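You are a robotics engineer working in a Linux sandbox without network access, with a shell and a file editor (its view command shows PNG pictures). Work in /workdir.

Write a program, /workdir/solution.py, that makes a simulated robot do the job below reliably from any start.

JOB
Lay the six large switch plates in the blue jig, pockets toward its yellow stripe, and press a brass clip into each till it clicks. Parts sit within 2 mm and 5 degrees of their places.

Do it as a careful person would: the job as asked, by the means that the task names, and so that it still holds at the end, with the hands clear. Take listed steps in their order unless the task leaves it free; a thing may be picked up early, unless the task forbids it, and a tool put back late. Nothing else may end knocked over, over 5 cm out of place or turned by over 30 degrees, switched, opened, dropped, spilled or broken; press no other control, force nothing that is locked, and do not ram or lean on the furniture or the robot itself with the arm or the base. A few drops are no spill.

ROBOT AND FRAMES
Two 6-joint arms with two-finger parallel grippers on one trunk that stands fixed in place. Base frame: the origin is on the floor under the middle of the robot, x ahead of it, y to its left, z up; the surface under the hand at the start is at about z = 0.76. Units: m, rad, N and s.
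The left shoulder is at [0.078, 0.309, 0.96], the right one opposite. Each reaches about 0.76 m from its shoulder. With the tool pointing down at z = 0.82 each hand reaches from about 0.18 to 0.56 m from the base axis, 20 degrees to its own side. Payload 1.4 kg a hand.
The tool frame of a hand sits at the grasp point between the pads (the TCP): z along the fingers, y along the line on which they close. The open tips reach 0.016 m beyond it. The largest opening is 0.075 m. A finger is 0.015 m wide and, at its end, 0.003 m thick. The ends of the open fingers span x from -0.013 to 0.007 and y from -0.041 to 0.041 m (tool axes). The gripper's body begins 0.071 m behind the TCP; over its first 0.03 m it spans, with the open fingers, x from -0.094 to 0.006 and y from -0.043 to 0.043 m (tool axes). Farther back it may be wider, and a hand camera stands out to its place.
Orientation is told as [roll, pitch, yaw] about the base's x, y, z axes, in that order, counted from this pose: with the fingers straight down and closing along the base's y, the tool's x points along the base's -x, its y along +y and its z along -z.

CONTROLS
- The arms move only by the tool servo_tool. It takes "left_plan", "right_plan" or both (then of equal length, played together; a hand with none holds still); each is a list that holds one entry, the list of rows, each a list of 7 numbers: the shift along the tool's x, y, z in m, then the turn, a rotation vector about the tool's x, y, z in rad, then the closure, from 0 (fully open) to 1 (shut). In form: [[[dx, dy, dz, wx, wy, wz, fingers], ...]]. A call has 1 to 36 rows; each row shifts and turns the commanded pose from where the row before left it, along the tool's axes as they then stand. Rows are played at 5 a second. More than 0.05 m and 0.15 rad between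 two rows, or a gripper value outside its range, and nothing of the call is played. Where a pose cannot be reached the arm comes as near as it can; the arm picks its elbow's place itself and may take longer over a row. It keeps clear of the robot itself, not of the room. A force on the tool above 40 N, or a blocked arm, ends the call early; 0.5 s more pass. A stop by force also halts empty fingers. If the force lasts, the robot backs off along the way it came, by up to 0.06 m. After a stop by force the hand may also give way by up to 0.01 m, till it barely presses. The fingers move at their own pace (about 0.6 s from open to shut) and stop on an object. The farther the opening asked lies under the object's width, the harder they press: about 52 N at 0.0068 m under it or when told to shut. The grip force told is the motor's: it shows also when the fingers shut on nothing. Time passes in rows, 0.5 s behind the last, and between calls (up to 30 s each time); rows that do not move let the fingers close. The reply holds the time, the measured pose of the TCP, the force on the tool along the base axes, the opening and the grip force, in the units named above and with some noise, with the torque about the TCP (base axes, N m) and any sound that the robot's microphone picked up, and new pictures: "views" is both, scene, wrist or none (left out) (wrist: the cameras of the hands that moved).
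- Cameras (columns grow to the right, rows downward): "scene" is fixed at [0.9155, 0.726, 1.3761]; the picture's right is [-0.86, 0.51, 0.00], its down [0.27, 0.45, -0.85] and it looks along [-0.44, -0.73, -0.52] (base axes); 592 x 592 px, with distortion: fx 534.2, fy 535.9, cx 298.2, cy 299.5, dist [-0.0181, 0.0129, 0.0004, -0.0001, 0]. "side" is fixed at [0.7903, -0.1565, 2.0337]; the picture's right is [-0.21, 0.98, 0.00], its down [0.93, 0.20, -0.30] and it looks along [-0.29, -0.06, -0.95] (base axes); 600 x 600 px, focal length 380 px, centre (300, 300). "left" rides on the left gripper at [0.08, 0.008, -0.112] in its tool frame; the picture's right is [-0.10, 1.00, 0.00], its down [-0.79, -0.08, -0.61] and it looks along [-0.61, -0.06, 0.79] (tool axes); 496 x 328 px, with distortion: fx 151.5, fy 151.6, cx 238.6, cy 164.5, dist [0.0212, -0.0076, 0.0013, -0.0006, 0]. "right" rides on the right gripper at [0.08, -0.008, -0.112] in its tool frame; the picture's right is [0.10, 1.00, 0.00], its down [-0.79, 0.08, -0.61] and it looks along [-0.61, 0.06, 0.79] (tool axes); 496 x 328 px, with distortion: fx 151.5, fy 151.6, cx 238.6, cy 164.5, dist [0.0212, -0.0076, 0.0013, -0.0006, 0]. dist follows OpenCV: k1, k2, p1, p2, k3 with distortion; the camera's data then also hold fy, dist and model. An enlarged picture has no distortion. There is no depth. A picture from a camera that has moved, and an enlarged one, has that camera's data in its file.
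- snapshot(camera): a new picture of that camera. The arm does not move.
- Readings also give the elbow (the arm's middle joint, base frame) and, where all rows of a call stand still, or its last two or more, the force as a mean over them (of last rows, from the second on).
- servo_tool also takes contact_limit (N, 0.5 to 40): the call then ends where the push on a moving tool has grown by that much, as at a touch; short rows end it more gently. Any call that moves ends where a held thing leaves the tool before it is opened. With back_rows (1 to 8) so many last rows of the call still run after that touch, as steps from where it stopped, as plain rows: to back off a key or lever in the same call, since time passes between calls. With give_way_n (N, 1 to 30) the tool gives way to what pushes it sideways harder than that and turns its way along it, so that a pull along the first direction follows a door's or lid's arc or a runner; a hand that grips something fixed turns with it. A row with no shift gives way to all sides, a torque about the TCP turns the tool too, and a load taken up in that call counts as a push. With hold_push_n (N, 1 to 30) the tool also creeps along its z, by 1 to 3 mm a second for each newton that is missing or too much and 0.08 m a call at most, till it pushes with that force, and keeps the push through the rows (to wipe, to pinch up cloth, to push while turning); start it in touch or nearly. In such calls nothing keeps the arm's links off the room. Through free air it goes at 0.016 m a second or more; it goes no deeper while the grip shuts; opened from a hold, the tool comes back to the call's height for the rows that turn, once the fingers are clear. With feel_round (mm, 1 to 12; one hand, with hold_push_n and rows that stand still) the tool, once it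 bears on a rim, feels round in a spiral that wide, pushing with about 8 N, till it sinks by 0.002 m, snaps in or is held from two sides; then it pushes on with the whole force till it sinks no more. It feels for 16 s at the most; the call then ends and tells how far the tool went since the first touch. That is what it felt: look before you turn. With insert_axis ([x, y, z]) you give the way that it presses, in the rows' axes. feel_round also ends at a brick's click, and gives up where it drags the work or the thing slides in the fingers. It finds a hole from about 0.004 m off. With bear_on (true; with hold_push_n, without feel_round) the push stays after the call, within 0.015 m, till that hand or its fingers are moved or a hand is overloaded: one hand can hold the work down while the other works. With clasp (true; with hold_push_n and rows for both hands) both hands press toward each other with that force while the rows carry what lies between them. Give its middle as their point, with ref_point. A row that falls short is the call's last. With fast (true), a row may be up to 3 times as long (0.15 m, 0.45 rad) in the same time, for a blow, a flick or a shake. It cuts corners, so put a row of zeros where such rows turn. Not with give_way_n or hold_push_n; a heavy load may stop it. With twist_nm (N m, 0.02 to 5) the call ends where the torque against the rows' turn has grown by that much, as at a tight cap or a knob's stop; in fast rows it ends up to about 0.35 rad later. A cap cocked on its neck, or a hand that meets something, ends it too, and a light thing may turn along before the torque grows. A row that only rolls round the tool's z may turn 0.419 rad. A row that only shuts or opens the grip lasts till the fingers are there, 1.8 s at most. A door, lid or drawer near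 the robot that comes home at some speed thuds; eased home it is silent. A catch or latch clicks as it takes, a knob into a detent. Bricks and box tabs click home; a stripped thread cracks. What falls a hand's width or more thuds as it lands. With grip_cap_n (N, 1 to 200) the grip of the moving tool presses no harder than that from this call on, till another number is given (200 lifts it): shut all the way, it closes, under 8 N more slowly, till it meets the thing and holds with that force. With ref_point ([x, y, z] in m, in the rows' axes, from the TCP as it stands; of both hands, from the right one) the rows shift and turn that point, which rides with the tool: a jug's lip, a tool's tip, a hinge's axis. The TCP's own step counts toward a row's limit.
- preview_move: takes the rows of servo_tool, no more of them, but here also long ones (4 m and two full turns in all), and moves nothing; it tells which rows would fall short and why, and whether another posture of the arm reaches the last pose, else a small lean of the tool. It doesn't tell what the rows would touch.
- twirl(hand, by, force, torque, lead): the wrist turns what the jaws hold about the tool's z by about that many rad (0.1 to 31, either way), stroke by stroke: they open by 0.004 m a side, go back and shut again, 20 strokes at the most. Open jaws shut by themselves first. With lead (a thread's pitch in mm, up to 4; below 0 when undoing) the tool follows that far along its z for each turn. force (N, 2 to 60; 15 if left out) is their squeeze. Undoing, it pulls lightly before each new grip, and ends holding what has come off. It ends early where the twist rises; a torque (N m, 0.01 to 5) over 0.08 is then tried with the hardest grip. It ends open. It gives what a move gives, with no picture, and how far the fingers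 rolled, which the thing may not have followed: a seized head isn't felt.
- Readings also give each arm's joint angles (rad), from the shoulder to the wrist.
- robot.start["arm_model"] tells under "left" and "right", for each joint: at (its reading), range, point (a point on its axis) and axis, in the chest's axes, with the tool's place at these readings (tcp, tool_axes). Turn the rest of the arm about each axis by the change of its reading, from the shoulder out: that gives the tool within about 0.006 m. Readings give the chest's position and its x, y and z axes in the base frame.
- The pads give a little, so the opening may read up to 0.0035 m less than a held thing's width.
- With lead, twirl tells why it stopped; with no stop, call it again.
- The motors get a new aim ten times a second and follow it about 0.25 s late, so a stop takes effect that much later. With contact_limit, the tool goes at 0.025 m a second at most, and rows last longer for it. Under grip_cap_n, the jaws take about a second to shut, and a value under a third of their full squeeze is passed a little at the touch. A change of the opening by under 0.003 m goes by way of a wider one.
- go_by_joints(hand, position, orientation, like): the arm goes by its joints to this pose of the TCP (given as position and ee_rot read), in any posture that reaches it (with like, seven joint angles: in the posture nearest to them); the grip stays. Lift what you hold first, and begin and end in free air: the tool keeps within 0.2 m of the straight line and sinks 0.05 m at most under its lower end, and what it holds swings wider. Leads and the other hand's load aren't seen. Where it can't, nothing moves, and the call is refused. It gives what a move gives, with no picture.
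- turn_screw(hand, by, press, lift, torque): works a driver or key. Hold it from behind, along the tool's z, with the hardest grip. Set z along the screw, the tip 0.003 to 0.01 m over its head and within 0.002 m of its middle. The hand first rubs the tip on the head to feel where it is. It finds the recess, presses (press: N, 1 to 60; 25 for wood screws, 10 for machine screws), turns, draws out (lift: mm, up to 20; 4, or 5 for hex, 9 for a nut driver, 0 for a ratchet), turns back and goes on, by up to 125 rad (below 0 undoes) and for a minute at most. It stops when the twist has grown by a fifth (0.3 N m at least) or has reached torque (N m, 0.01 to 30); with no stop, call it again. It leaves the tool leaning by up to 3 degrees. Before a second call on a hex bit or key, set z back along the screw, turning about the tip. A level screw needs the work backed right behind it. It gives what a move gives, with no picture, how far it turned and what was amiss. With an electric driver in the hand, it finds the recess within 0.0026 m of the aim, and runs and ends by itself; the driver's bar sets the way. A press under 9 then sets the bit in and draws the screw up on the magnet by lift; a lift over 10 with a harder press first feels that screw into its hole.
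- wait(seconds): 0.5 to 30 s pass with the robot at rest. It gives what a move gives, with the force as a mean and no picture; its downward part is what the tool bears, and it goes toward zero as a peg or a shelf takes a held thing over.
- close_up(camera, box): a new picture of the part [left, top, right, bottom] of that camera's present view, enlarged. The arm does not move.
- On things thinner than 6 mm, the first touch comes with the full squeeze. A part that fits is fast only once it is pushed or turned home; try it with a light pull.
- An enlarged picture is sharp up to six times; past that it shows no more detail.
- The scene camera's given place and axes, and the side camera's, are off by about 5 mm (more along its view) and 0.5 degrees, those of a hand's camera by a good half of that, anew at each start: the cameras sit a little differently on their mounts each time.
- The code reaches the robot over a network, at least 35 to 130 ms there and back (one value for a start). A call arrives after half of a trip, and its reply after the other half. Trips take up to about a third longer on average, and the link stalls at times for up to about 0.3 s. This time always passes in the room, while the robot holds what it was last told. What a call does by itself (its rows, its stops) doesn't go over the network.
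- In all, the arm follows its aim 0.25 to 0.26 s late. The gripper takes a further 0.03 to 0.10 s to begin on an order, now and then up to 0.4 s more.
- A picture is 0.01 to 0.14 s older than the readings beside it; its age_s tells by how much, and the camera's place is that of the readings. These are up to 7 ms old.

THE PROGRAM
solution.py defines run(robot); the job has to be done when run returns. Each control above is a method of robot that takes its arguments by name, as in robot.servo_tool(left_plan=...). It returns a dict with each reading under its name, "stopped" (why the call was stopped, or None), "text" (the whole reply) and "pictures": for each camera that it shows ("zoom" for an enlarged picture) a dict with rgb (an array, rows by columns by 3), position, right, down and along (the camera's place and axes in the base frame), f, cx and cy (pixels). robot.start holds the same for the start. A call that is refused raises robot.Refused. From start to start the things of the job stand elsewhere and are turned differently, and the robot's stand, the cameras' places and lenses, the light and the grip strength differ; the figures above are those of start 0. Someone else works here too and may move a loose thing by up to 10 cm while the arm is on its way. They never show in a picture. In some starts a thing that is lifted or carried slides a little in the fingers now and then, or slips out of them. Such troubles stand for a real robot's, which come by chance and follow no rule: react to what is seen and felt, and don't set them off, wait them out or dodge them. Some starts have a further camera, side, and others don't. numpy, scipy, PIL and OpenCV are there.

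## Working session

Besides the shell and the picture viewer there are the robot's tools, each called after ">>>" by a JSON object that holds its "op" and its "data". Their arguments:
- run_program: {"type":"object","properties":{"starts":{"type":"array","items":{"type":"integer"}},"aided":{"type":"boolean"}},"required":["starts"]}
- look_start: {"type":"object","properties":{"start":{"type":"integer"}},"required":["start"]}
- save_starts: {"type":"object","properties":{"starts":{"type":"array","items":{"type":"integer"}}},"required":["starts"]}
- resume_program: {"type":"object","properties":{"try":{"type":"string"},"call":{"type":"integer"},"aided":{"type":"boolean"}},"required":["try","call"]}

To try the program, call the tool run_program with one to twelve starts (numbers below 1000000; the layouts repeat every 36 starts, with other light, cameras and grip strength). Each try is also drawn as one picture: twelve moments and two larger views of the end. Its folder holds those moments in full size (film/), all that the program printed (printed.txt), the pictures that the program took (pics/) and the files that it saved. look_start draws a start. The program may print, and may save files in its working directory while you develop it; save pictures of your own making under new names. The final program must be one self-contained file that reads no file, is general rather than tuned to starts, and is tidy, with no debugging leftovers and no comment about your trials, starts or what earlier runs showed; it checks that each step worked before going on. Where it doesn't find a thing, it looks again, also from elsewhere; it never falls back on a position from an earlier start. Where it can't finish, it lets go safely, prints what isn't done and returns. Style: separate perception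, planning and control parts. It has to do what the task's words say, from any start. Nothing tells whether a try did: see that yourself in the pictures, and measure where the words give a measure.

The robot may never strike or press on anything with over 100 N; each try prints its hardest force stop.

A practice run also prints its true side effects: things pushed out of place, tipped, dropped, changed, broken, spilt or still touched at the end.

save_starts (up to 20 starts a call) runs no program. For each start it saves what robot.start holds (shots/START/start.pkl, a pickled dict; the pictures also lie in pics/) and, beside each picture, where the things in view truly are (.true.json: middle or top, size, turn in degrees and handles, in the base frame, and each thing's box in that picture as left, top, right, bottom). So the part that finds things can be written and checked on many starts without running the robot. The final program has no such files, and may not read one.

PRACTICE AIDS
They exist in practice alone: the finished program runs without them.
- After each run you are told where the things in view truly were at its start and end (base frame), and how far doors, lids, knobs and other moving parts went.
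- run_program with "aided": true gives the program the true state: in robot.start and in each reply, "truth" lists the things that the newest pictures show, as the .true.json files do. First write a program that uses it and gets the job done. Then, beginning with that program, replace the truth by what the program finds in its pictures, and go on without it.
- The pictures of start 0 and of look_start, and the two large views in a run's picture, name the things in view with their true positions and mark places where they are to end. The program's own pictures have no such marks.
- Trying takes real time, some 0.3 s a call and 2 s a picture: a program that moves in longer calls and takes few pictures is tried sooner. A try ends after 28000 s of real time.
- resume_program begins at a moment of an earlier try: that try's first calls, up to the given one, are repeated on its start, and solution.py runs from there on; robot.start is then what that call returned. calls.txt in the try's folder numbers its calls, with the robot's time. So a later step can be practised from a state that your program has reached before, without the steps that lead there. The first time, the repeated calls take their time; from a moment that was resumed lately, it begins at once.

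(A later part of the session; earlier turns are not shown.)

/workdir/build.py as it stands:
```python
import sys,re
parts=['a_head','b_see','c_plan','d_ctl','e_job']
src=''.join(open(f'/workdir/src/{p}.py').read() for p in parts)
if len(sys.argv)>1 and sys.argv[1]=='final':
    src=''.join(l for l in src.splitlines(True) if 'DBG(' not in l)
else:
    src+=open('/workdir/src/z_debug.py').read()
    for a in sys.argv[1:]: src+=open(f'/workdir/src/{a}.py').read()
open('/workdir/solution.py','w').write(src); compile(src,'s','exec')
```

```bash
cd /workdir && sed -n '471,$p' src/b_see.py
```

```text
    One picture does not tell how deep the part sits, so that is kept.  If `thorough`,
    it may have slid far across the fingers or turned between them.
    """
    axis = 1 - quarter % 2
    spread = np.array([2 * MM, 2 * MM, 0.3 * MM, 0.01, 0.01, 0.01])
    spread[axis], spread[3 + axis] = 0.4 * MM, 0.02

    def search(slides, turns):
        steps = [slides * MM, slides * MM, [0], [0], [0]]
        steps[axis], steps[3 + axis] = [0], turns
        return fit_best(picture, kind, around(guess, *steps), spread)

    if not thorough:
        return fit_part(picture, kind, guess, spread, 0.8 * MM)
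    fit = search(np.arange(-3, 3.1, 0.5), [0])
    if fit.score < 0.75:
        slid = search(np.arange(-12, 12.1, 0.5), np.arange(-8, 9) * 0.05)
        if slid.score > max(fit.score + 0.2, 0.7):
            return slid
    return fit


def outline_fits(picture, seat, covers=()):
    """Tell whether a plate's outline against the jig is that of a seated one.

    At the pocket's end more is allowed, since blue and yellow blur to grey there.
    """
    hidden, backdrop = picture.hidden | picture.silhouette(covers, 4), picture.colours.max(2)
    sight = carry(inverse(seat), picture.pose[:3, 3])
    across, misses = np.linspace(-3, 3, 25) * MM, []
    for axis, side, half in itertools.product((0, 1), (-1, 1), (-1, 1)):
        points = np.empty((3, len(across), 3))
        points[..., axis] = side * (PLATE.size[axis] / 2 + across)
        points[..., 1 - axis] = half * PLATE.size[1 - axis] * np.array([[0.2], [0.3], [0.4]])
        points[..., 2] = PLATE.seat_depth if side * sight[axis] > PLATE.size[axis] / 2 else PLATE.size[2]
        pixels = picture.project(carry(seat, points))
        shown = ~picture.sample(hidden, pixels, 1).any(1)
        if shown.any():
            miss = np.median(0.5 - picture.sample(backdrop, pixels).mean(1)[shown]) * np.ptp(across)
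            misses.append(miss - 0.7 * MM * (axis == 0 and side > 0))
    DBG('outline', picture=picture, seat=seat, misses=np.array(misses) * 1e3, covers=covers)
    return len(misses) >= 4 and np.abs(misses).max() < 1.5 * MM


def plate_sits(picture, seat, clips):
    """Tell whether a plate lies flat in its seat; with clips in the way, its slope is harder to see."""
    fit = fit_part(picture, PLATE, seat, SEATED, covers=clips)
    off = step_between(seat, fit.pose)
    DBG('inspect', picture=picture, fit=fit, kind=PLATE, off=off * 1e3)
    slopes = (0.13, 0.07) if clips else (0.08, 0.035)
    level = (np.abs(off) < (2 * MM, 2 * MM, 2.5 * MM, *slopes, 0.06)).all()
    return outline_fits(picture, seat, clips) and level and fit.score > 0.55


def clip_sits(picture, seat):
    fit = fit_part(picture, CLIP, seat, SEATED)
    DBG('inspect', picture=picture, fit=fit, kind=CLIP, off=step_between(seat, fit.pose) * 1e3)
    return fit.score > 0.35 and distance(seat, fit.pose) < 3 * MM


def plate_candidates(picture, centre, half, floor, known, top=PLATE_TOP):
    """Poses on a floor over which the edges of a plate's upper face seem to show, outside some known solids."""
    height = top[0, 2]
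    overhead = Overhead(picture, centre, half + 0.03, floor + height, 1 * MM)
    unknown = overhead.warp(picture.silhouette(known, 2)) == 0
    edges = edge_field(overhead.warp(picture.soft), overhead.valid, 0.8) * unknown[..., None]
    calm = np.clip(1.6 - 2 * cv2.blur(np.linalg.norm(edges, axis=2), (25, 25)), 0, 1)
    pale = cv2.dilate(1 - overhead.warp(picture.colours.max(2)), np.ones((5, 5)))
    yaws = np.arange(0, 360, 5) * DEG
    matches = overhead.search(edges * (calm * pale)[..., None], outline_stencil(top), yaws, 0.012, 8)
    return [raised(pose, -height) for score, pose in matches if score > 0.15]


def clip_candidates(picture, centre, half, floor, known, largest=np.inf):
    """Places of spots of brass, outside some known solids and outside patches over the `largest` area."""
    overhead = Overhead(picture, centre, half + 0.02, floor + CLIP.size[2] / 2, 1 * MM)
    brass = overhead.warp(picture.colours[..., 1] * (picture.silhouette(known, 2) == 0))
    _, patches, stats, _ = cv2.connectedComponentsWithStats((brass > 0.5).astype(np.uint8))
    brass[(patches > 0) & (stats[patches, cv2.CC_STAT_AREA] * overhead.cell ** 2 > largest)] = 0
    spots = cv2.GaussianBlur(brass, (0, 0), 6) - cv2.GaussianBlur(brass, (0, 0), 16)
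    peaks = overhead.peaks(spots, 0.014, 10)
    return [make_pose((*overhead.points[cell][:2], floor)) for cell, score in peaks if score > 0.12]


def either_way(picture, fit, spread):
    """A plate's fit or the one turned round about the pocket, which may suit a partly hidden plate better."""
    turned = fit.pose @ make_pose((2 * CLIP_IN_PLATE[0, 3], 0, 0), rot_z(np.pi))
    return best_of([fit, fit_part(picture, PLATE, turned, spread)])


def top_mark(picture, kind, pose):
    """How clearly the mark of a part's top shows, from 0 to 1: a plate's pocket, or the notch between a clip's lips."""
    if kind is PLATE:
        return fit_edges(picture, np.array(POCKET_EDGES), pose, SEATED / 5, (2, 1.5)).score
    side, contrasts = np.sign(carry(inverse(pose), picture.pose[:3, 3])[1]), []
    for y, z in ((6.4, 11), (6.4, 11.5), (5, 11.5)):
        line = grid((-8.5, -7.5, -6.5, -3.5, -2, 0, 2, 3.5, 6.5, 7.5, 8.5), [side * y], [z])
        left, notch, right = np.split(picture.sample(picture.soft, picture.project(carry(pose, line))[None])[0], (3, 8))
        contrasts.append(min(np.linalg.norm(notch - lip.mean(0), axis=1).mean() for lip in (left, right)))
    return min(max(contrasts) / 0.2, 1)


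def plate_is_tipped(picture, pose):
    """Tell whether all four sides of a tipped plate's upper face show, and no pocket where it should have none."""
    foot, size = lying_frame(pose, PLATE.size)
    sides = [fit_edges(picture, side, foot, SEATED / 5, (2, 1.5)).score for side in np.split(upper_edges(size), 4)]
    pockets = [top_mark(picture, PLATE, PLATE.turned(pose, flip)) for flip in (rot_x(np.pi), rot_y(np.pi))]
    return min(sides) > 0.5 and max(pockets) < POCKET_SHOWS


def covers_brass(picture, pose, known):
    """How well a clip's outline suits the patch of brass under it, from 0 to 1."""
    solid, shown = [carry(pose, CLIP.corners)], (picture.hidden | picture.silhouette(known, 2)) == 0
    outline = picture.silhouette(solid, 0) > 0
    _, patches = cv2.connectedComponents(picture.silhouette(solid, 7 * picture.scale(pose))
                                         * (shown & (picture.colours[..., 1] > 0.5)))
    pixels = cv2.findNonZero(np.isin(patches, patches[outline & (patches > 0)]).astype(np.uint8))
    if pixels is None:
        return 0.0
    patch = cv2.fillConvexPoly(np.zeros_like(picture.hidden), cv2.convexHull(pixels), 1) > 0
    return (patch & outline & shown).sum() / ((patch | outline) & shown).sum()


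def likeliest(picture, kind, fits, known):
    """Of some fits to one part that differ in where its top is, the best one in a list, or an empty list."""
    suits = [covers_brass(picture, fit.pose, known) if kind is CLIP else 1.0 for fit in fits]
    merits = [fit.score * suit * (1 + top_mark(picture, kind, fit.pose)) for fit, suit in zip(fits, suits)]
    best = np.argmax(merits)
    return [fits[best]] * int(suits[best] > 0.7)


def upright_plates(picture, centre, half, known):
    steps = np.arange(-3, 4) * 1.2 * MM
    for start in plate_candidates(picture, centre, half, TABLE_Z, known):
        guesses = around(start, steps, steps, [0], [0], [0], (-0.05, 0, 0.05, np.pi))
        fit = either_way(picture, fit_best(picture, PLATE, guesses, count=2), UPRIGHT)
        if top_mark(picture, PLATE, fit.pose) > POCKET_SHOWS:
            yield fit


def upright_clips(picture, centre, half, known):
    steps = np.arange(-7, 8) * 1.2 * MM
    for start in clip_candidates(picture, centre, half, TABLE_Z, known):
        guesses = around(start, steps, steps, [0], [0], [0], np.arange(0, 180, 10) * DEG)
        yield fit_best(picture, CLIP, guesses, count=2)


def fit_tipped(picture, kind, places, turns, known):
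    """Fit a part that lies at one of some places on the table after one of some turns; gives a list of at most one fit."""
    poses = [resting_pose(kind.size, turn) for turn in turns]
    return likeliest(picture, kind, [fit_best(picture, kind, places @ pose, lying_spread(pose), 4) for pose in poses], known)


def tipped_plates(picture, centre, half, known):
    steps = np.arange(-4, 5) * 1.3 * MM
    on_side = [rot_z(yaw) @ rot_x(roll) for yaw in (0, np.pi) for roll in (np.pi / 2, -np.pi / 2)]
    for turns in (on_side, [rot_x(np.pi)]):
        top = upper_edges(np.abs(turns[0]) @ PLATE.size)
        for start in plate_candidates(picture, centre, half, TABLE_Z, known, top)[:5]:
            places = around(start, steps, steps, [0], [0], [0], (-0.06, 0, 0.06))
            yield from (fit for fit in fit_tipped(picture, PLATE, places, turns, known) if plate_is_tipped(picture, fit.pose))


def tipped_clips(picture, centre, half, known):
    steps = np.arange(-6, 7) * 1.2 * MM
    turns = [rot_x(quarter * np.pi / 2) for quarter in (1, 2, 3)]
    for start in clip_candidates(picture, centre, half, TABLE_Z, known, LARGEST_CLIP_PATCH)[:4]:
        places = around(start, steps, steps, [0], [0], [0], np.arange(0, 180, 7.5) * DEG)
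        yield from fit_tipped(picture, CLIP, places, turns, known)


def askew_plates(picture, centre, half, known):
    steps, top = np.arange(-2, 3) * 1.8 * MM, make_pose((0, 0, PLATE.size[2]))
    for start in plate_candidates(picture, centre, half, TABLE_Z + 10 * MM, known)[:5]:
        guesses = [around(picture.slid(start @ top, rise) @ make_pose(rotation=rot_z(turn)), steps, steps, [0],
                          np.arange(-2, 3) * 0.2, np.arange(-3, 4) * 0.12, (-0.08, 0, 0.08)) @ inverse(top)
                   for rise in (-6 * MM, 5 * MM) for turn in (0, np.pi)]
        fit = best_of(fit_best(picture, PLATE, some, ASKEW, 2) for some in guesses)
        fit = either_way(picture, fit_part(picture, PLATE, fit.pose, ASKEW, 2.5 * MM), ASKEW)
        if top_mark(picture, PLATE, fit.pose) < POCKET_SHOWS:
            fit = fit_part(picture, PLATE, PLATE.turned(fit.pose, rot_x(np.pi)), ASKEW)
        if fit.pose[2, 2] > 0 or plate_is_tipped(picture, fit.pose):
            yield fit


def askew_clips(picture, centre, half, known):
    steps = np.arange(-4, 5) * 1.6 * MM
    tumbles = [rot_y(pitch) @ rot_x(roll) for pitch in (-0.4, 0, 0.4) for roll in np.linspace(0, np.pi, 9)]
    tumbles += [rot_y(pitch) for pitch in np.linspace(0.8, 2.35, 5)]
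    for start in clip_candidates(picture, centre, half, TABLE_Z + 12 * MM, known, LARGEST_CLIP_PATCH)[:3]:
        places = around(start, steps, steps, [0], [0], [0], np.arange(0, 360, 12) * DEG)
        fits = [fit_best(picture, CLIP, CLIP.turned(places, tumble), ASKEW, 1) for tumble in tumbles]
        yield from likeliest(picture, CLIP, [fit_part(picture, CLIP, fit.pose, ASKEW) for fit in fits] + fits, known)


def apart(picture, pose, jig):
    """How plain a plate's rim and the table round it look, from 0 to 1; on a heap of other things they do not."""
    foot, size = lying_frame(pose, PLATE.size)
    inset = np.array([9, 9, 0]) * MM
    rim = PLATE_RIM * (size - inset) / (PLATE.size - inset)
    known = picture.silhouette([carry(jig, JIG_CORNERS)], 12) | picture.silhouette([carry(pose, PLATE.corners)], 3)
    roughness, level = picture.roughness(pose), 0.0
    for points, hidden in ((rim, picture.hidden), (PLATE_SURROUND, picture.hidden | known)):
        pixels = picture.project(carry(foot, points))[None]
        shown = picture.sample(hidden, pixels, 1) == 0
        level += picture.sample(roughness, pixels)[shown].sum() / max(shown.sum(), 10)
    return np.clip((0.035 - level) / 0.021, 0, 1)


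def distinct(picture, kind, fits):
    """The convincing ones among some fits, one for each place in the picture."""
    found, places = [], []
    for fit in sorted(fits, key=lambda fit: 0.08 * fit.askew - fit.score):
        middle = fit.pose @ kind.middle
        place = picture.slid(middle, TABLE_Z - middle[2, 3])
        convincing = fit.score > (0.6 if fit.askew and kind is CLIP else 0.67) and fit.seen > 0.8
        if convincing and all(distance(place, other) > 0.9 * kind.size[1] for other in places):
            found.append(fit)
            places.append(place)
    return found


def clear_of_jig(picture, kind, pose, jig):
    """Tell whether the top of a part shows beside the jig rather than on it."""
    corners = sorted(carry(pose, kind.corners), key=lambda corner: corner[2])[4:]
    corners = [picture.slid(make_pose(corner), jig[2, 3] - corner[2])[:3, 3] for corner in corners]
    return (np.abs(carry(inverse(jig), corners))[:, :2] > JIG_SIZE[:2] / 2 - 4 * MM).any(1).all()


SEARCHES = {PLATE: (upright_plates, tipped_plates, askew_plates), CLIP: (upright_clips, tipped_clips, askew_clips)}


def find_parts(picture, kind, centre, half, jig, filled, askew):
    """Loose parts of a kind within about `half` of a place: upright on the table or, if `askew`, lying anyhow."""
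    def on_table(search):
        fits = search(picture.without([carry(jig, JIG_TOP)]), centre, half, known)
        return [replace(fit, seen=fit_part(picture, kind, fit.pose).seen)
                for fit in fits if clear_of_jig(picture, kind, fit.pose, jig)]

    def convincing(fits, askew):
        return distinct(picture, kind, [replace(fit, score=fit.score * apart(picture, fit.pose, jig) if kind is PLATE
                                                else fit.score, askew=askew) for fit in fits])

    upright, tipped, anyhow = SEARCHES[kind]
    seats = [jig @ seat_pose(kind, slot) for slot in filled]
    known = [carry(jig, STRIPE)] + [carry(seat, kind.corners) for seat in seats]
    fits = convincing(on_table(upright), False)
    if askew:
        known += [carry(fit.pose, kind.corners) for fit in fits if fit.score > 0.8 or kind is PLATE]
        fits += convincing(on_table(tipped), True)
        known += [carry(fit.pose, kind.corners) for fit in fits if fit.askew]
        fits += convincing([fit for fit in anyhow(picture, centre, half, known)
                            if -8 * MM < carry(fit.pose, kind.corners)[:, 2].min() - TABLE_Z < 0.03], True)
    return [fit for fit in distinct(picture, kind, fits) if all(distance(fit.pose, seat) > 8 * MM for seat in seats)]


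class Clutter:
    """A map of where the table has looked plain, apart from the parts found on it."""

    CENTRE, HALF, CELL = np.array([0.45, 0.0]), 0.55, 2 * MM

    def __init__(self):
        self.level = np.ones((2 * int(self.HALF / self.CELL) + 1,) * 2, np.float32)

    def add(self, picture, solids):
        overhead = Overhead(picture, self.CENTRE, self.HALF, TABLE_Z, self.CELL)
        image = cv2.GaussianBlur(picture.soft, (0, 0), 1.0)
        contrast = np.abs(cv2.Laplacian(image, -1, ksize=5)).max(2) * (picture.silhouette(solids, 10) == 0)
        level = overhead.warp(cv2.dilate(contrast, np.ones((3, 3))))
        near = np.linalg.norm(overhead.points - picture.pose[:3, 3], axis=2) < 0.45
        self.level = np.where(overhead.valid & near, np.minimum(self.level, level), self.level)

    def mark(self, pose):
        """Note that something lies under a pose."""
        row, column = np.round((pose[:2, 3] - self.CENTRE) / self.CELL).astype(int) + len(self.level) // 2
        cv2.circle(self.level, (int(column), int(row)), int(0.03 / self.CELL), 1.0, -1)

    def at(self, points):
        """The share of some points of the table that did not look plain."""
        cells = np.round((points[:, :2] - self.CENTRE) / self.CELL).astype(int) + len(self.level) // 2
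        return (self.level[tuple(cells.clip(0, len(self.level) - 1).T)] > 0.5).mean()


def find_fingertips(picture, jig):
    """Pixels of the two fingertips against the jig, left one first, or None."""
    face = [(x, y, 0) for x in (-0.04, 0.027) for y in (-0.12, 0.12)]
    backdrop = picture.silhouette([carry(jig, face)], 0)
    fingers = cv2.morphologyEx((picture.colours[..., 0] < 0.5) * backdrop, cv2.MORPH_OPEN, np.ones((3, 3)))
    count, labels, stats, _ = cv2.connectedComponentsWithStats(fingers)
    if count < 3:
        return None
    tips = []
    for label in 1 + np.argsort(stats[1:, cv2.CC_STAT_AREA])[-2:]:
        top = stats[label, cv2.CC_STAT_TOP]
        column = np.nonzero(labels[top:top + 4] == label)[1].mean()
        if top < 4 or not backdrop[top - 4, int(column)]:
            return None
        tips.append((column, top - 0.5))
    return np.array(sorted(tips))


def fingertip_points(opening):
    """The points of the tool that `find_fingertips` sees."""
    return np.array([(TIP_FRONT, side * (opening / 2 + 2 * MM), TIP_Z) for side in (-1, 1)])


class Calibration:
    """Fits both arm models and the jig's place to views of the jig and of the fingertips."""

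    def __init__(self):
        self.jig_views, self.tip_views, self.touch_views = defaultdict(list), defaultdict(list), defaultdict(list)
        self.jig = None

    def forget(self, model):
        model.errors = ArmModel.TYPICAL.copy()
        for views in (self.jig_views, self.tip_views, self.touch_views):
            views[model].clear()

    def add_jig(self, model, q, play, picture, pose):
        self.jig_views[model].append((q, play, inverse(picture.pose) @ pose))
        if self.jig is None:
            self.jig = make_pose((*pose[:2, 3], TABLE_Z + JIG_SIZE[2]), rot_z(yaw_of(pose)))

    def add_tips(self, model, opening, picture, pixels):
        self.tip_views[model].append((opening, (pixels - picture.centre) / picture.focal))

    def add_touch(self, model, picture, pose):
        """Note a view of the jig taken while the fingertips rest on it."""
        self.touch_views[model].append(inverse(pose) @ picture.pose)

    def misses(self, model, jig):
        """How far the model misses each of its views, in standard deviations."""
        mount, misses = model.mount, []
        for q, play, seen in self.jig_views[model]:
            miss = step_between(jig, model.actual(q, play) @ mount @ seen)
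            misses.append(miss / (0.4 * MM, 0.4 * MM, 0.5 * MM, 0.002, 0.004, 0.0015))
        for camera in self.touch_views[model]:
            misses.append(carry(camera @ inverse(mount), [(0, 0, TIP_Z)])[:, 2] / (0.1 * MM))
        for opening, rays in self.tip_views[model]:
            local = carry(inverse(mount), fingertip_points(opening))
            misses.append((local[:, :2] / local[:, 2:] - rays).ravel() / 0.001)
        return misses

    def agrees(self, model):
        """Strike off the views of the jig that the model misses by far; tell whether enough are left."""
        views = self.jig_views[model]
        views[:] = [view for view, miss in zip(views, self.misses(model, self.jig)) if np.abs(miss).max() < 12]
        return len(views) >= 6

    def solve(self, models):
        count = len(ArmModel.TYPICAL)
        start = self.jig

        def residuals(x):
            self.jig = nudged(start, (x[0] * 0.01, x[1] * 0.01, 0, 0, 0, x[2] * 0.02))
            terms = [x[3:]]
            for model, errors in zip(models, x[3:].reshape(-1, count)):
                model.errors = ArmModel.TYPICAL + errors * ArmModel.SPREAD
                terms += [miss / (1 + (miss / 3) ** 2) ** 0.25 for miss in self.misses(model, self.jig)]
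            return np.concatenate(terms)

        x = np.concatenate([np.zeros(3)] + [(m.errors - ArmModel.TYPICAL) / ArmModel.SPREAD for m in models])
        residuals(least_squares(residuals, x, max_nfev=25, ftol=1e-4).x)
```

```bash
cd /workdir && python3 build.py && python3 /tmp/names.py
```

```text
unused globals []
stored never read set()
unknown attrs set()
```

>>> {"op": "run_program", "data": {"starts": [98,97,74,111,102,107,88,95,100,113,120,127]}}

```text
start 98: the program ran to its end; ended at 1202 s after 529 calls; force stops 0; side effects: none; picture: runs/026_start98/film.png
truly, at the start (base frame, m): large switch plate middle [0.486, -0.056, 0.765], turned -96.0 degrees; large switch plate middle [0.436, -0.27, 0.765], turned 7.0 degrees; large switch plate middle [0.601, -0.455, 0.765], turned -169.0 degrees; large switch plate middle [0.537, -0.11, 0.765], turned 87.0 degrees; large switch plate middle [0.508, -0.192, 0.765], turned -22.0 degrees; large switch plate middle [0.567, -0.325, 0.765], turned -57.0 degrees; brass contact clip middle [0.467, 0.321, 0.766], turned 173.0 degrees; brass contact clip middle [0.453, 0.193, 0.766], turned -143.0 degrees; brass contact clip middle [0.504, 0.216, 0.766], turned 106.0 degrees; brass contact clip middle [0.45, 0.357, 0.766], turned -9.0 degrees; brass contact clip middle [0.57, 0.263, 0.766], turned -140.0 degrees; brass contact clip middle [0.489, 0.401, 0.766], turned -112.0 degrees; press lever middle [0.566, -0.721, 1.047], turned to -0.0 degrees (shut 0.0, open 95.0); assembled switch plate middle [0.624, -0.258, 0.762], turned 84.0 degrees; microfibre cloth middle [0.308, -0.788, 0.763]
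truly, at the end (base frame, m): large switch plate middle [0.395, 0.022, 0.773], turned 0.0 degrees; large switch plate middle [0.395, -0.105, 0.773], turned 0.0 degrees; large switch plate middle [0.395, -0.063, 0.773], turned 0.0 degrees; large switch plate middle [0.395, 0.106, 0.773], turned 0.0 degrees; large switch plate middle [0.395, -0.021, 0.773], turned 0.0 degrees; large switch plate middle [0.395, 0.063, 0.773], turned 0.0 degrees; brass contact clip middle [0.404, 0.063, 0.779], turned -180.0 degrees; brass contact clip middle [0.404, -0.021, 0.779], turned -180.0 degrees; brass contact clip middle [0.405, -0.063, 0.779], turned -179.0 degrees; brass contact clip middle [0.404, 0.106, 0.779], turned 0.0 degrees; brass contact clip middle [0.405, -0.105, 0.779], turned 180.0 degrees; brass contact clip middle [0.405, 0.022, 0.779], turned -180.0 degrees; press lever middle [0.566, -0.721, 1.047], turned to -0.0 degrees (shut 0.0, open 95.0); microfibre cloth middle [0.308, -0.788, 0.763]
truly, parts that move: press lever turns from 0 (shut) to 95 (open) degrees: -0 at the start, -0 to -0 on the way, -0 at the end; press ram slides from 0 (shut) to 62 (open) mm: -0 at the start, -0 to -0 on the way, -0 at the end; probe arm turns from -48 (shut) to 0 (open) degrees: -48 at the start, -48 to -48 on the way, -48 at the end
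Setback: the plate does not go into its seat.
All six plates are in the jig with their clips clicked in.
t 1202 calls 529 cpu 132

start 97: the program ran to its end; ended at 1064 s after 466 calls; force stops 0; side effects: none; picture: runs/026_start97/film.png
truly, at the start (base frame, m): large switch plate middle [0.455, -0.238, 0.765], turned -139.0 degrees; large switch plate middle [0.43, -0.322, 0.765], turned 26.0 degrees; large switch plate middle [0.466, -0.519, 0.765], turned 147.0 degrees; large switch plate middle [0.55, -0.233, 0.765], turned 18.0 degrees; large switch plate middle [0.512, -0.39, 0.765], turned 17.0 degrees; large switch plate middle [0.626, -0.467, 0.765], turned 6.0 degrees; brass contact clip middle [0.503, -0.107, 0.766], turned 67.0 degrees; brass contact clip middle [0.389, 0.202, 0.766], turned -75.0 degrees; brass contact clip middle [0.456, 0.075, 0.766], turned -169.0 degrees; brass contact clip middle [0.585, -0.161, 0.766], turned 147.0 degrees; brass contact clip middle [0.539, -0.145, 0.766], turned 152.0 degrees; brass contact clip middle [0.521, 0.258, 0.766], turned -83.0 degrees; contact clip middle [0.513, 0.02, 0.765], turned -134.0 degrees; contact clip middle [0.51, -0.008, 0.765], turned 129.0 degrees; contact clip middle [0.516, 0.004, 0.765], turned 108.0 degrees; contact clip middle [0.522, 0.036, 0.765], turned -161.0 degrees
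truly, at the end (base frame, m): large switch plate middle [0.395, -0.071, 0.773], turned 0.0 degrees; large switch plate middle [0.395, -0.155, 0.773], turned 0.0 degrees; large switch plate middle [0.395, -0.113, 0.773], turned 0.0 degrees; large switch plate middle [0.395, -0.029, 0.773], turned 0.0 degrees; large switch plate middle [0.395, 0.013, 0.773], turned 0.0 degrees; large switch plate middle [0.395, 0.055, 0.773], turned 0.0 degrees; brass contact clip middle [0.405, -0.071, 0.779], turned 0.0 degrees; brass contact clip middle [0.404, 0.055, 0.779], turned 0.0 degrees; brass contact clip middle [0.405, -0.029, 0.779], turned -180.0 degrees; brass contact clip middle [0.405, -0.155, 0.779], turned -180.0 degrees; brass contact clip middle [0.404, -0.113, 0.779], turned -179.0 degrees; brass contact clip middle [0.404, 0.013, 0.779], turned -180.0 degrees; press lever middle [0.566, -0.771, 1.047], turned to -0.0 degrees (shut 0.0, open 95.0); microfibre cloth middle [0.307, -0.838, 0.763]
truly, parts that move: press lever turns from 0 (shut) to 95 (open) degrees: -0 at the start, -0 to -0 on the way, -0 at the end
Setback: the plate is not under the hand.
Setback: a plate is no longer where it was.
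All six plates are in the jig with their clips clicked in.
t 1064 calls 466 cpu 136

start 74: the program ran to its end; ended at 1195 s after 522 calls; force stops 0; side effects: none; picture: runs/026_start74/film.png
truly, at the start (base frame, m): large switch plate middle [0.554, -0.145, 0.765], turned -128.0 degrees; large switch plate middle [0.481, -0.341, 0.765], turned 20.0 degrees; large switch plate middle [0.576, -0.392, 0.765], turned -147.0 degrees; large switch plate middle [0.634, -0.205, 0.765], turned -123.0 degrees; large switch plate middle [0.524, -0.479, 0.765], turned -125.0 degrees; large switch plate middle [0.531, -0.236, 0.765], turned 52.0 degrees; brass contact clip middle [0.51, -0.08, 0.766], turned -23.0 degrees; brass contact clip middle [0.553, 0.333, 0.766], turned -25.0 degrees; brass contact clip middle [0.54, 0.17, 0.766], turned 167.0 degrees; brass contact clip middle [0.504, -0.026, 0.766], turned 87.0 degrees; brass contact clip middle [0.664, 0.167, 0.766], turned -122.0 degrees; brass contact clip middle [0.714, 0.104, 0.766], turned -10.0 degrees; contact clip middle [0.56, -0.058, 0.765], turned 129.0 degrees; contact clip middle [0.566, -0.046, 0.765], turned 108.0 degrees; contact clip middle [0.577, -0.06, 0.765], turned 106.0 degrees; contact clip middle [0.563, -0.03, 0.765], turned -134.0 degrees
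truly, at the end (base frame, m): large switch plate middle [0.445, 0.005, 0.773], turned 0.0 degrees; large switch plate middle [0.445, -0.205, 0.773], turned 0.0 degrees; large switch plate middle [0.445, -0.037, 0.773], turned 0.0 degrees; large switch plate middle [0.445, -0.079, 0.773], turned 0.0 degrees; large switch plate middle [0.445, -0.163, 0.773], turned 0.0 degrees; large switch plate middle [0.445, -0.121, 0.773], turned 0.0 degrees; brass contact clip middle [0.455, -0.205, 0.779], turned 0.0 degrees; brass contact clip middle [0.455, -0.037, 0.779], turned 0.0 degrees; brass contact clip middle [0.455, -0.079, 0.779], turned 180.0 degrees; brass contact clip middle [0.455, -0.121, 0.779], turned -180.0 degrees; brass contact clip middle [0.455, -0.163, 0.779], turned -180.0 degrees; brass contact clip middle [0.455, 0.005, 0.779], turned 0.0 degrees
Setback: the plate is not under the hand.
Setback: a plate is no longer where it was.
Setback: the clip does not stand free on the table.
All six plates are in the jig with their clips clicked in.
t 1195 calls 522 cpu 142

start 111: the program ran to its end; ended at 1148 s after 510 calls; force stops 0; side effects: none; picture: runs/026_start111/film.png
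truly, at the start (base frame, m): large switch plate middle [0.501, -0.161, 0.765], turned 43.0 degrees; large switch plate middle [0.431, -0.241, 0.765], turned 17.0 degrees; large switch plate middle [0.688, -0.34, 0.765], turned -51.0 degrees; large switch plate middle [0.542, -0.04, 0.765], turned 62.0 degrees; large switch plate middle [0.519, -0.248, 0.765], turned 27.0 degrees; large switch plate middle [0.599, -0.325, 0.765], turned -170.0 degrees; brass contact clip middle [0.293, 0.181, 0.766], turned 159.0 degrees; brass contact clip middle [0.523, 0.198, 0.766], turned -30.0 degrees; brass contact clip middle [0.596, 0.173, 0.766], turned 43.0 degrees; brass contact clip middle [0.472, -0.093, 0.766], turned 135.0 degrees; brass contact clip middle [0.447, 0.168, 0.766], turned 70.0 degrees; brass contact clip middle [0.518, 0.26, 0.766], turned -3.0 degrees; assembled switch plate middle [0.624, -0.258, 0.762], turned 84.0 degrees; assembled switch plate middle [0.63, -0.22, 0.762], turned 85.0 degrees; assembled switch plate middle [0.639, -0.183, 0.762], turned 85.0 degrees; contact clip middle [0.51, 0.042, 0.765], turned 129.0 degrees
truly, at the end (base frame, m): large switch plate middle [0.395, 0.021, 0.773], turned 0.0 degrees; large switch plate middle [0.395, -0.105, 0.773], turned 0.0 degrees; large switch plate middle [0.395, -0.021, 0.773], turned 0.0 degrees; large switch plate middle [0.395, 0.105, 0.773], turned 0.0 degrees; large switch plate middle [0.395, -0.063, 0.773], turned 0.0 degrees; large switch plate middle [0.395, 0.063, 0.773], turned 0.0 degrees; brass contact clip middle [0.404, 0.063, 0.779], turned -180.0 degrees; brass contact clip middle [0.405, -0.021, 0.779], turned 0.0 degrees; brass contact clip middle [0.405,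 -0.063, 0.779], turned -1.0 degrees; brass contact clip middle [0.404, -0.105, 0.779], turned 0.0 degrees; brass contact clip middle [0.405, 0.105, 0.779], turned 0.0 degrees; brass contact clip middle [0.404, 0.021, 0.779], turned 0.0 degrees; press lever middle [0.566, -0.721, 1.047], turned to -0.0 degrees (shut 0.0, open 95.0); microfibre cloth middle [0.307, -0.788, 0.763]
truly, parts that move: press lever turns from 0 (shut) to 95 (open) degrees: -0 at the start, -0 to -0 on the way, -0 at the end; press ram slides from 0 (shut) to 62 (open) mm: -0 at the start, -0 to -0 on the way, -0 at the end; probe arm turns from -48 (shut) to 0 (open) degrees: -48 at the start, -48 to -48 on the way, -48 at the end
Setback: the plate does not go into its seat.
All six plates are in the jig with their clips clicked in.
t 1148 calls 510 cpu 130

start 102: the program ran to its end; ended at 1077 s after 477 calls; force stops 0; side effects: none; picture: runs/026_start102/film.png
truly, at the start (base frame, m): large switch plate middle [0.54, -0.363, 0.765], turned 28.0 degrees; large switch plate middle [0.441, -0.26, 0.765], turned 10.0 degrees; large switch plate middle [0.489, -0.487, 0.765], turned -80.0 degrees; large switch plate middle [0.561, -0.144, 0.765], turned -134.0 degrees; large switch plate middle [0.686, -0.393, 0.765], turned 35.0 degrees; large switch plate middle [0.462, -0.122, 0.765], turned 70.0 degrees; brass contact clip middle [0.278, 0.179, 0.766], turned 58.0 degrees; brass contact clip middle [0.261, 0.047, 0.766], turned -152.0 degrees; brass contact clip middle [0.622, 0.318, 0.766], turned -11.0 degrees; brass contact clip middle [0.525, 0.127, 0.766], turned -75.0 degrees; brass contact clip middle [0.564, 0.212, 0.766], turned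 -177.0 degrees; brass contact clip middle [0.522, 0.231, 0.766], turned 127.0 degrees; steel clip dish middle [0.53, 0.025, 0.765], turned 94.0 degrees; assembled switch plate middle [0.639, -0.233, 0.762], turned 85.0 degrees; assembled switch plate middle [0.63, -0.27, 0.762], turned 85.0 degrees; moulded switch plate middle [0.653, -0.106, 0.762], turned -63.0 degrees
truly, at the end (base frame, m): large switch plate middle [0.395, 0.014, 0.773], turned 0.0 degrees; large switch plate middle [0.395, -0.071, 0.773], turned 0.0 degrees; large switch plate middle [0.395, -0.113, 0.773], turned 0.0 degrees; large switch plate middle [0.395, 0.055, 0.773], turned 0.0 degrees; large switch plate middle [0.395, -0.029, 0.773], turned 0.0 degrees; large switch plate middle [0.395, -0.154, 0.773], turned 0.0 degrees; brass contact clip middle [0.405, -0.113, 0.779], turned -1.0 degrees; brass contact clip middle [0.404, -0.154, 0.779], turned 180.0 degrees; brass contact clip middle [0.405, -0.071, 0.779], turned 0.0 degrees; brass contact clip middle [0.405, -0.029, 0.779], turned 0.0 degrees; brass contact clip middle [0.404, 0.014, 0.779], turned 0.0 degrees; brass contact clip middle [0.404, 0.055, 0.779], turned -180.0 degrees; press lever middle [0.566, -0.771, 1.047], turned to -0.0 degrees (shut 0.0, open 95.0); microfibre cloth middle [0.308, -0.838, 0.763]
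truly, parts that move: press lever turns from 0 (shut) to 95 (open) degrees: -0 at the start, -0 to -0 on the way, -0 at the end; pliers handle turns from 0 (shut) to 17 (open) degrees: 0 at the start, 0 to 0 on the way, 0 at the end
All six plates are in the jig with their clips clicked in.
t 1077 calls 477 cpu 112

start 107: the program ran to its end; ended at 1029 s after 449 calls; force stops 0; side effects: none; picture: runs/026_start107/film.png
truly, at the start (base frame, m): large switch plate middle [0.475, -0.142, 0.765], turned -8.0 degrees; large switch plate middle [0.432, -0.333, 0.765], turned 0.0 degrees; large switch plate middle [0.526, -0.368, 0.765], turned 176.0 degrees; large switch plate middle [0.717, -0.417, 0.765], turned 148.0 degrees; large switch plate middle [0.543, -0.294, 0.765], turned 45.0 degrees; large switch plate middle [0.514, -0.221, 0.765], turned 170.0 degrees; brass contact clip middle [0.28, 0.115, 0.766], turned -154.0 degrees; brass contact clip middle [0.552, -0.123, 0.766], turned 55.0 degrees; brass contact clip middle [0.48, 0.144, 0.766], turned -26.0 degrees; brass contact clip middle [0.528, 0.25, 0.766], turned -136.0 degrees; brass contact clip middle [0.57, 0.142, 0.766], turned -84.0 degrees; brass contact clip middle [0.503, 0.195, 0.766], turned -54.0 degrees; microfibre cloth middle [0.308, -0.838, 0.763]; press lever middle [0.566, -0.771, 1.047], turned to -0.0 degrees (shut 0.0, open 95.0)
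truly, at the end (base frame, m): large switch plate middle [0.395, -0.029, 0.773], turned 0.0 degrees; large switch plate middle [0.395, -0.155, 0.773], turned 0.0 degrees; large switch plate middle [0.395, -0.113, 0.773], turned 0.0 degrees; large switch plate middle [0.395, 0.014, 0.773], turned 0.0 degrees; large switch plate middle [0.395, 0.055, 0.773], turned 0.0 degrees; large switch plate middle [0.395, -0.071, 0.773], turned 0.0 degrees; brass contact clip middle [0.404, -0.113, 0.779], turned -179.0 degrees; brass contact clip middle [0.405, -0.155, 0.779], turned 0.0 degrees; brass contact clip middle [0.404, 0.014, 0.779], turned 0.0 degrees; brass contact clip middle [0.404, -0.029, 0.779], turned 180.0 degrees; brass contact clip middle [0.405, -0.071, 0.779], turned 179.0 degrees; brass contact clip middle [0.405, 0.055, 0.779], turned -1.0 degrees; press lever middle [0.566, -0.771, 1.047], turned to -0.0 degrees (shut 0.0, open 95.0); microfibre cloth middle [0.308, -0.838, 0.763]
truly, parts that move: press lever turns from 0 (shut) to 95 (open) degrees: -0 at the start, -0 to -0 on the way, -0 at the end
All six plates are in the jig with their clips clicked in.
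t 1029 calls 449 cpu 110

start 88: the program ran to its end; ended at 1048 s after 471 calls; force stops 0; side effects: none; picture: runs/026_start88/film.png
truly, at the start (base frame, m): large switch plate middle [0.48, -0.156, 0.765], turned -165.0 degrees; large switch plate middle [0.433, -0.275, 0.765], turned -8.0 degrees; large switch plate middle [0.665, -0.341, 0.765], turned 128.0 degrees; large switch plate middle [0.562, -0.243, 0.765], turned 87.0 degrees; large switch plate middle [0.558, -0.116, 0.765], turned 155.0 degrees; large switch plate middle [0.483, -0.378, 0.765], turned 89.0 degrees; brass contact clip middle [0.514, 0.245, 0.766], turned -62.0 degrees; brass contact clip middle [0.253, 0.073, 0.766], turned 144.0 degrees; brass contact clip middle [0.486, 0.413, 0.766], turned -143.0 degrees; brass contact clip middle [0.644, 0.259, 0.766], turned -124.0 degrees; brass contact clip middle [0.624, 0.3, 0.766], turned 153.0 degrees; brass contact clip middle [0.535, 0.306, 0.766], turned 80.0 degrees; microfibre cloth middle [0.307, -0.788, 0.763]; press lever middle [0.566, -0.721, 1.047], turned to -0.0 degrees (shut 0.0, open 95.0)
truly, at the end (base frame, m): large switch plate middle [0.395, -0.021, 0.773], turned 0.0 degrees; large switch plate middle [0.395, -0.105, 0.773], turned 0.0 degrees; large switch plate middle [0.395, 0.021, 0.773], turned 0.0 degrees; large switch plate middle [0.395, 0.063, 0.773], turned 0.0 degrees; large switch plate middle [0.395, 0.105, 0.773], turned 0.0 degrees; large switch plate middle [0.395, -0.063, 0.773], turned 0.0 degrees; brass contact clip middle [0.404, 0.021, 0.779], turned 0.0 degrees; brass contact clip middle [0.404, -0.105, 0.779], turned -180.0 degrees; brass contact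 clip middle [0.404, 0.105, 0.779], turned 179.0 degrees; brass contact clip middle [0.404, -0.021, 0.779], turned 0.0 degrees; brass contact clip middle [0.405, -0.063, 0.779], turned 180.0 degrees; brass contact clip middle [0.404, 0.063, 0.779], turned 0.0 degrees; press lever middle [0.566, -0.721, 1.047], turned to -0.0 degrees (shut 0.0, open 95.0); microfibre cloth middle [0.307, -0.788, 0.763]
truly, parts that move: press lever turns from 0 (shut) to 95 (open) degrees: -0 at the start, -0 to -0 on the way, -0 at the end; press ram slides from 0 (shut) to 62 (open) mm: -0 at the start, -0 to -0 on the way, -0 at the end; probe arm turns from -48 (shut) to 0 (open) degrees: -48 at the start, -48 to -48 on the way, -48 at the end
All six plates are in the jig with their clips clicked in.
t 1048 calls 471 cpu 112

start 95: the program ran to its end; ended at 1490 s after 610 calls; force stops 0; side effects: none; picture: runs/026_start95/film.png
truly, at the start (base frame, m): large switch plate middle [0.524, -0.292, 0.765], turned 124.0 degrees; large switch plate middle [0.437, -0.148, 0.765], turned 19.0 degrees; large switch plate middle [0.558, -0.22, 0.765], turned 0.0 degrees; large switch plate middle [0.623, -0.372, 0.765], turned -161.0 degrees; large switch plate middle [0.542, -0.063, 0.765], turned -57.0 degrees; large switch plate middle [0.527, -0.377, 0.765], turned 24.0 degrees; brass contact clip middle [0.637, 0.336, 0.766], turned -169.0 degrees; brass contact clip middle [0.466, 0.401, 0.766], turned 80.0 degrees; brass contact clip middle [0.482, 0.254, 0.766], turned 68.0 degrees; brass contact clip middle [0.504, 0.034, 0.766], turned -142.0 degrees; brass contact clip middle [0.595, -0.006, 0.766], turned 42.0 degrees; brass contact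 clip middle [0.597, 0.301, 0.766], turned -109.0 degrees; contact clip middle [0.51, 0.092, 0.765], turned 129.0 degrees; contact clip middle [0.513, 0.12, 0.765], turned -134.0 degrees; contact clip middle [0.516, 0.104, 0.765], turned 108.0 degrees; microfibre cloth middle [0.307, -0.738, 0.763]
truly, at the end (base frame, m): large switch plate middle [0.395, -0.013, 0.773], turned 0.0 degrees; large switch plate middle [0.395, -0.055, 0.773], turned 0.0 degrees; large switch plate middle [0.395, 0.071, 0.773], turned 0.0 degrees; large switch plate middle [0.395, 0.113, 0.773], turned 0.0 degrees; large switch plate middle [0.395, 0.155, 0.773], turned 0.0 degrees; large switch plate middle [0.395, 0.029, 0.773], turned 0.0 degrees; brass contact clip middle [0.405, -0.013, 0.779], turned 180.0 degrees; brass contact clip middle [0.404, 0.155, 0.779], turned 0.0 degrees; brass contact clip middle [0.404, 0.113, 0.779], turned 0.0 degrees; brass contact clip middle [0.404, 0.029, 0.779], turned 0.0 degrees; brass contact clip middle [0.405, -0.055, 0.779], turned 0.0 degrees; brass contact clip middle [0.405, 0.071, 0.779], turned 180.0 degrees; microfibre cloth middle [0.307, -0.738, 0.763]; press lever middle [0.566, -0.671, 1.047], turned to -0.0 degrees (shut 0.0, open 95.0); press ram middle [0.63, -0.714, 0.96], slid to -0.0 (shut 0.0, open 0.062)
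truly, parts that move: press lever turns from 0 (shut) to 95 (open) degrees: -0 at the start, -0 to -0 on the way, -0 at the end; press ram slides from 0 (shut) to 62 (open) mm: -0 at the start, -0 to -0 on the way, -0 at the end; probe arm turns from -48 (shut) to 0 (open) degrees: -48 at the start, -48 to -48 on the way, -48 at the end
Setback: the plate does not sit in its seat.
Setback: the clip does not stand free on the table.
All six plates are in the jig with their clips clicked in.
t 1490 calls 610 cpu 258

start 100: the program ran to its end; ended at 978 s after 432 calls; force stops 0; side effects: none; picture: runs/026_start100/film.png
truly, at the start (base frame, m): large switch plate middle [0.518, -0.219, 0.765], turned 12.0 degrees; large switch plate middle [0.433, -0.322, 0.765], turned 18.0 degrees; large switch plate middle [0.562, -0.118, 0.765], turned -60.0 degrees; large switch plate middle [0.551, -0.416, 0.765], turned -166.0 degrees; large switch plate middle [0.475, -0.461, 0.765], turned 27.0 degrees; large switch plate middle [0.534, -0.318, 0.765], turned -55.0 degrees; brass contact clip middle [0.546, 0.153, 0.766], turned 179.0 degrees; brass contact clip middle [0.315, 0.06, 0.766], turned -45.0 degrees; brass contact clip middle [0.455, -0.007, 0.766], turned 75.0 degrees; brass contact clip middle [0.457, -0.142, 0.766], turned -141.0 degrees; brass contact clip middle [0.507, 0.21, 0.766], turned -53.0 degrees; brass contact clip middle [0.492, 0.127, 0.766], turned -4.0 degrees; contact clip middle [0.51, -0.008, 0.765], turned 129.0 degrees; contact clip middle [0.527, -0.01, 0.765], turned 106.0 degrees; contact clip middle [0.516, 0.004, 0.765], turned 108.0 degrees; fitted contact clip middle [0.625, -0.302, 0.763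], turned 84.0 degrees
truly, at the end (base frame, m): large switch plate middle [0.395, -0.029, 0.773], turned 0.0 degrees; large switch plate middle [0.395, -0.113, 0.773], turned 0.0 degrees; large switch plate middle [0.395, 0.055, 0.773], turned 0.0 degrees; large switch plate middle [0.395, -0.155, 0.773], turned 0.0 degrees; large switch plate middle [0.395, -0.071, 0.773], turned 0.0 degrees; large switch plate middle [0.395, 0.013, 0.773], turned 0.0 degrees; brass contact clip middle [0.404, 0.014, 0.779], turned 0.0 degrees; brass contact clip middle [0.404, -0.071, 0.779], turned 180.0 degrees; brass contact clip middle [0.405, -0.113, 0.779], turned 180.0 degrees; brass contact clip middle [0.404, -0.155, 0.779], turned 180.0 degrees; brass contact clip middle [0.405, 0.055, 0.779], turned 0.0 degrees; brass contact clip middle [0.404, -0.029, 0.779], turned 0.0 degrees; press lever middle [0.566, -0.771, 1.047], turned to -0.0 degrees (shut 0.0, open 95.0); microfibre cloth middle [0.308, -0.838, 0.763]
truly, parts that move: press lever turns from 0 (shut) to 95 (open) degrees: -0 at the start, -0 to -0 on the way, -0 at the end
Setback: the plate is not under the hand.
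Setback: a plate is no longer where it was.
All six plates are in the jig with their clips clicked in.
t 978 calls 432 cpu 139

start 113: the program ran to its end; ended at 1012 s after 457 calls; force stops 0; side effects: none; picture: runs/026_start113/film.png
truly, at the start (base frame, m): large switch plate middle [0.514, -0.088, 0.765], turned -110.0 degrees; large switch plate middle [0.433, -0.256, 0.765], turned -8.0 degrees; large switch plate middle [0.539, 0.013, 0.765], turned -155.0 degrees; large switch plate middle [0.5, -0.438, 0.765], turned 154.0 degrees; large switch plate middle [0.478, -0.338, 0.765], turned 83.0 degrees; large switch plate middle [0.557, -0.337, 0.765], turned -163.0 degrees; brass contact clip middle [0.418, 0.297, 0.766], turned -71.0 degrees; brass contact clip middle [0.465, 0.341, 0.766], turned 74.0 degrees; brass contact clip middle [0.529, 0.277, 0.766], turned -95.0 degrees; brass contact clip middle [0.454, 0.172, 0.766], turned 92.0 degrees; brass contact clip middle [0.616, 0.144, 0.766], turned -159.0 degrees; brass contact clip middle [0.489, 0.239, 0.766], turned -88.0 degrees; contact clip middle [0.51, 0.092, 0.765], turned 129.0 degrees; contact clip middle [0.527, 0.09, 0.765], turned 106.0 degrees; contact clip middle [0.515, 0.104, 0.765], turned 108.0 degrees; fitted contact clip middle [0.625, -0.202, 0.763], turned 84.0 degrees
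truly, at the end (base frame, m): large switch plate middle [0.395, 0.113, 0.773], turned 0.0 degrees; large switch plate middle [0.395, -0.055, 0.773], turned 0.0 degrees; large switch plate middle [0.395, 0.155, 0.773], turned 0.0 degrees; large switch plate middle [0.395, -0.013, 0.773], turned 0.0 degrees; large switch plate middle [0.395, 0.029, 0.773], turned 0.0 degrees; large switch plate middle [0.395, 0.072, 0.773], turned 0.0 degrees; brass contact clip middle [0.404, 0.155, 0.779], turned -180.0 degrees; brass contact clip middle [0.404, 0.113, 0.779], turned 0.0 degrees; brass contact clip middle [0.404, 0.029, 0.779], turned -180.0 degrees; brass contact clip middle [0.405, -0.013, 0.779], turned 0.0 degrees; brass contact clip middle [0.405, -0.055, 0.779], turned -180.0 degrees; brass contact clip middle [0.405, 0.072, 0.779], turned 180.0 degrees; microfibre cloth middle [0.308, -0.738, 0.763]; press lever middle [0.566, -0.671, 1.047], turned to -0.0 degrees (shut 0.0, open 95.0)
truly, parts that move: press lever turns from 0 (shut) to 95 (open) degrees: -0 at the start, -0 to -0 on the way, -0 at the end; press ram slides from 0 (shut) to 62 (open) mm: -0 at the start, -0 to -0 on the way, -0 at the end; probe arm turns from -48 (shut) to 0 (open) degrees: -48 at the start, -48 to -48 on the way, -48 at the end
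All six plates are in the jig with their clips clicked in.
t 1012 calls 457 cpu 113

start 120: the program ran to its end; ended at 1152 s after 519 calls; force stops 0; side effects: none; picture: runs/026_start120/film.png
truly, at the start (base frame, m): large switch plate middle [0.496, -0.047, 0.765], turned 147.0 degrees; large switch plate middle [0.437, -0.261, 0.765], turned -19.0 degrees; large switch plate middle [0.448, -0.119, 0.765], turned 156.0 degrees; large switch plate middle [0.648, -0.288, 0.765], turned 6.0 degrees; large switch plate middle [0.563, -0.134, 0.765], turned 88.0 degrees; large switch plate middle [0.554, -0.306, 0.765], turned 2.0 degrees; brass contact clip middle [0.523, 0.323, 0.766], turned 175.0 degrees; brass contact clip middle [0.411, 0.327, 0.766], turned 115.0 degrees; brass contact clip middle [0.447, 0.442, 0.766], turned 159.0 degrees; brass contact clip middle [0.455, 0.102, 0.766], turned -94.0 degrees; brass contact clip middle [0.678, 0.269, 0.766], turned 5.0 degrees; brass contact clip middle [0.442, 0.21, 0.766], turned -168.0 degrees; contact clip middle [0.513, 0.12, 0.765], turned -134.0 degrees; contact clip middle [0.51, 0.092, 0.765], turned 129.0 degrees; contact clip middle [0.516, 0.104, 0.765], turned 108.0 degrees; contact clip middle [0.522, 0.136, 0.765], turned -161.0 degrees
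truly, at the end (base frame, m): large switch plate middle [0.395, -0.013, 0.773], turned 0.0 degrees; large switch plate middle [0.395, -0.055, 0.773], turned 0.0 degrees; large switch plate middle [0.395, 0.155, 0.773], turned 0.0 degrees; large switch plate middle [0.395, 0.113, 0.773], turned 0.0 degrees; large switch plate middle [0.395, 0.071, 0.773], turned 0.0 degrees; large switch plate middle [0.395, 0.029, 0.773], turned 0.0 degrees; brass contact clip middle [0.405, -0.055, 0.779], turned 180.0 degrees; brass contact clip middle [0.404, 0.155, 0.779], turned 0.0 degrees; brass contact clip middle [0.404, 0.113, 0.779], turned 180.0 degrees; brass contact clip middle [0.405, -0.013, 0.779], turned 180.0 degrees; brass contact clip middle [0.404, 0.029, 0.779], turned 180.0 degrees; brass contact clip middle [0.405, 0.071, 0.779], turned -180.0 degrees; press lever middle [0.566, -0.671, 1.047], turned to -0.0 degrees (shut 0.0, open 95.0); microfibre cloth middle [0.307, -0.738, 0.763]; press ram middle [0.63, -0.714, 0.96], slid to -0.0 (shut 0.0, open 0.062)
truly, parts that move: press lever turns from 0 (shut) to 95 (open) degrees: -0 at the start, -0 to -0 on the way, -0 at the end; press ram slides from 0 (shut) to 62 (open) mm: -0 at the start, -0 to -0 on the way, -0 at the end; probe arm turns from -48 (shut) to 0 (open) degrees: -48 at the start, -48 to -48 on the way, -48 at the end
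All six plates are in the jig with their clips clicked in.
t 1152 calls 519 cpu 114

start 127: the program ran to its end; ended at 976 s after 446 calls; force stops 0; side effects: none; picture: runs/026_start127/film.png
truly, at the start (base frame, m): large switch plate middle [0.574, -0.344, 0.765], turned -11.0 degrees; large switch plate middle [0.433, -0.213, 0.765], turned -4.0 degrees; large switch plate middle [0.491, -0.342, 0.765], turned -16.0 degrees; large switch plate middle [0.507, -0.227, 0.765], turned 122.0 degrees; large switch plate middle [0.544, -0.077, 0.765], turned -174.0 degrees; large switch plate middle [0.553, -0.51, 0.765], turned -76.0 degrees; brass contact clip middle [0.455, 0.256, 0.766], turned 52.0 degrees; brass contact clip middle [0.308, 0.25, 0.766], turned -48.0 degrees; brass contact clip middle [0.501, 0.285, 0.766], turned 60.0 degrees; brass contact clip middle [0.615, 0.19, 0.766], turned -175.0 degrees; brass contact clip middle [0.497, 0.211, 0.766], turned 90.0 degrees; brass contact clip middle [0.606, 0.225, 0.766], turned -71.0 degrees; contact clip middle [0.51, 0.042, 0.765], turned 129.0 degrees; contact clip middle [0.527, 0.04, 0.765], turned 106.0 degrees; contact clip middle [0.516, 0.054, 0.765], turned 108.0 degrees; contact clip middle [0.513, 0.07, 0.765], turned -134.0 degrees
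truly, at the end (base frame, m): large switch plate middle [0.395, 0.063, 0.773], turned 0.0 degrees; large switch plate middle [0.395, -0.105, 0.773], turned 0.0 degrees; large switch plate middle [0.395, -0.063, 0.773], turned 0.0 degrees; large switch plate middle [0.395, 0.021, 0.773], turned 0.0 degrees; large switch plate middle [0.395, -0.021, 0.773], turned 0.0 degrees; large switch plate middle [0.395, 0.105, 0.773], turned 0.0 degrees; brass contact clip middle [0.404, 0.105, 0.779], turned 0.0 degrees; brass contact clip middle [0.404, 0.063, 0.779], turned 0.0 degrees; brass contact clip middle [0.404, 0.021, 0.779], turned 0.0 degrees; brass contact clip middle [0.405, -0.063, 0.779], turned 180.0 degrees; brass contact clip middle [0.404, -0.021, 0.779], turned 0.0 degrees; brass contact clip middle [0.405, -0.105, 0.779], turned 180.0 degrees; press lever middle [0.566, -0.721, 1.047], turned to -0.0 degrees (shut 0.0, open 95.0); microfibre cloth middle [0.307, -0.788, 0.763]
truly, parts that move: press lever turns from 0 (shut) to 95 (open) degrees: -0 at the start, -0 to -0 on the way, -0 at the end; press ram slides from 0 (shut) to 62 (open) mm: -0 at the start, -0 to -0 on the way, -0 at the end; probe arm turns from -48 (shut) to 0 (open) degrees: -48 at the start, -48 to -48 on the way, -48 at the end
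All six plates are in the jig with their clips clicked in.
t 976 calls 446 cpu 105
```

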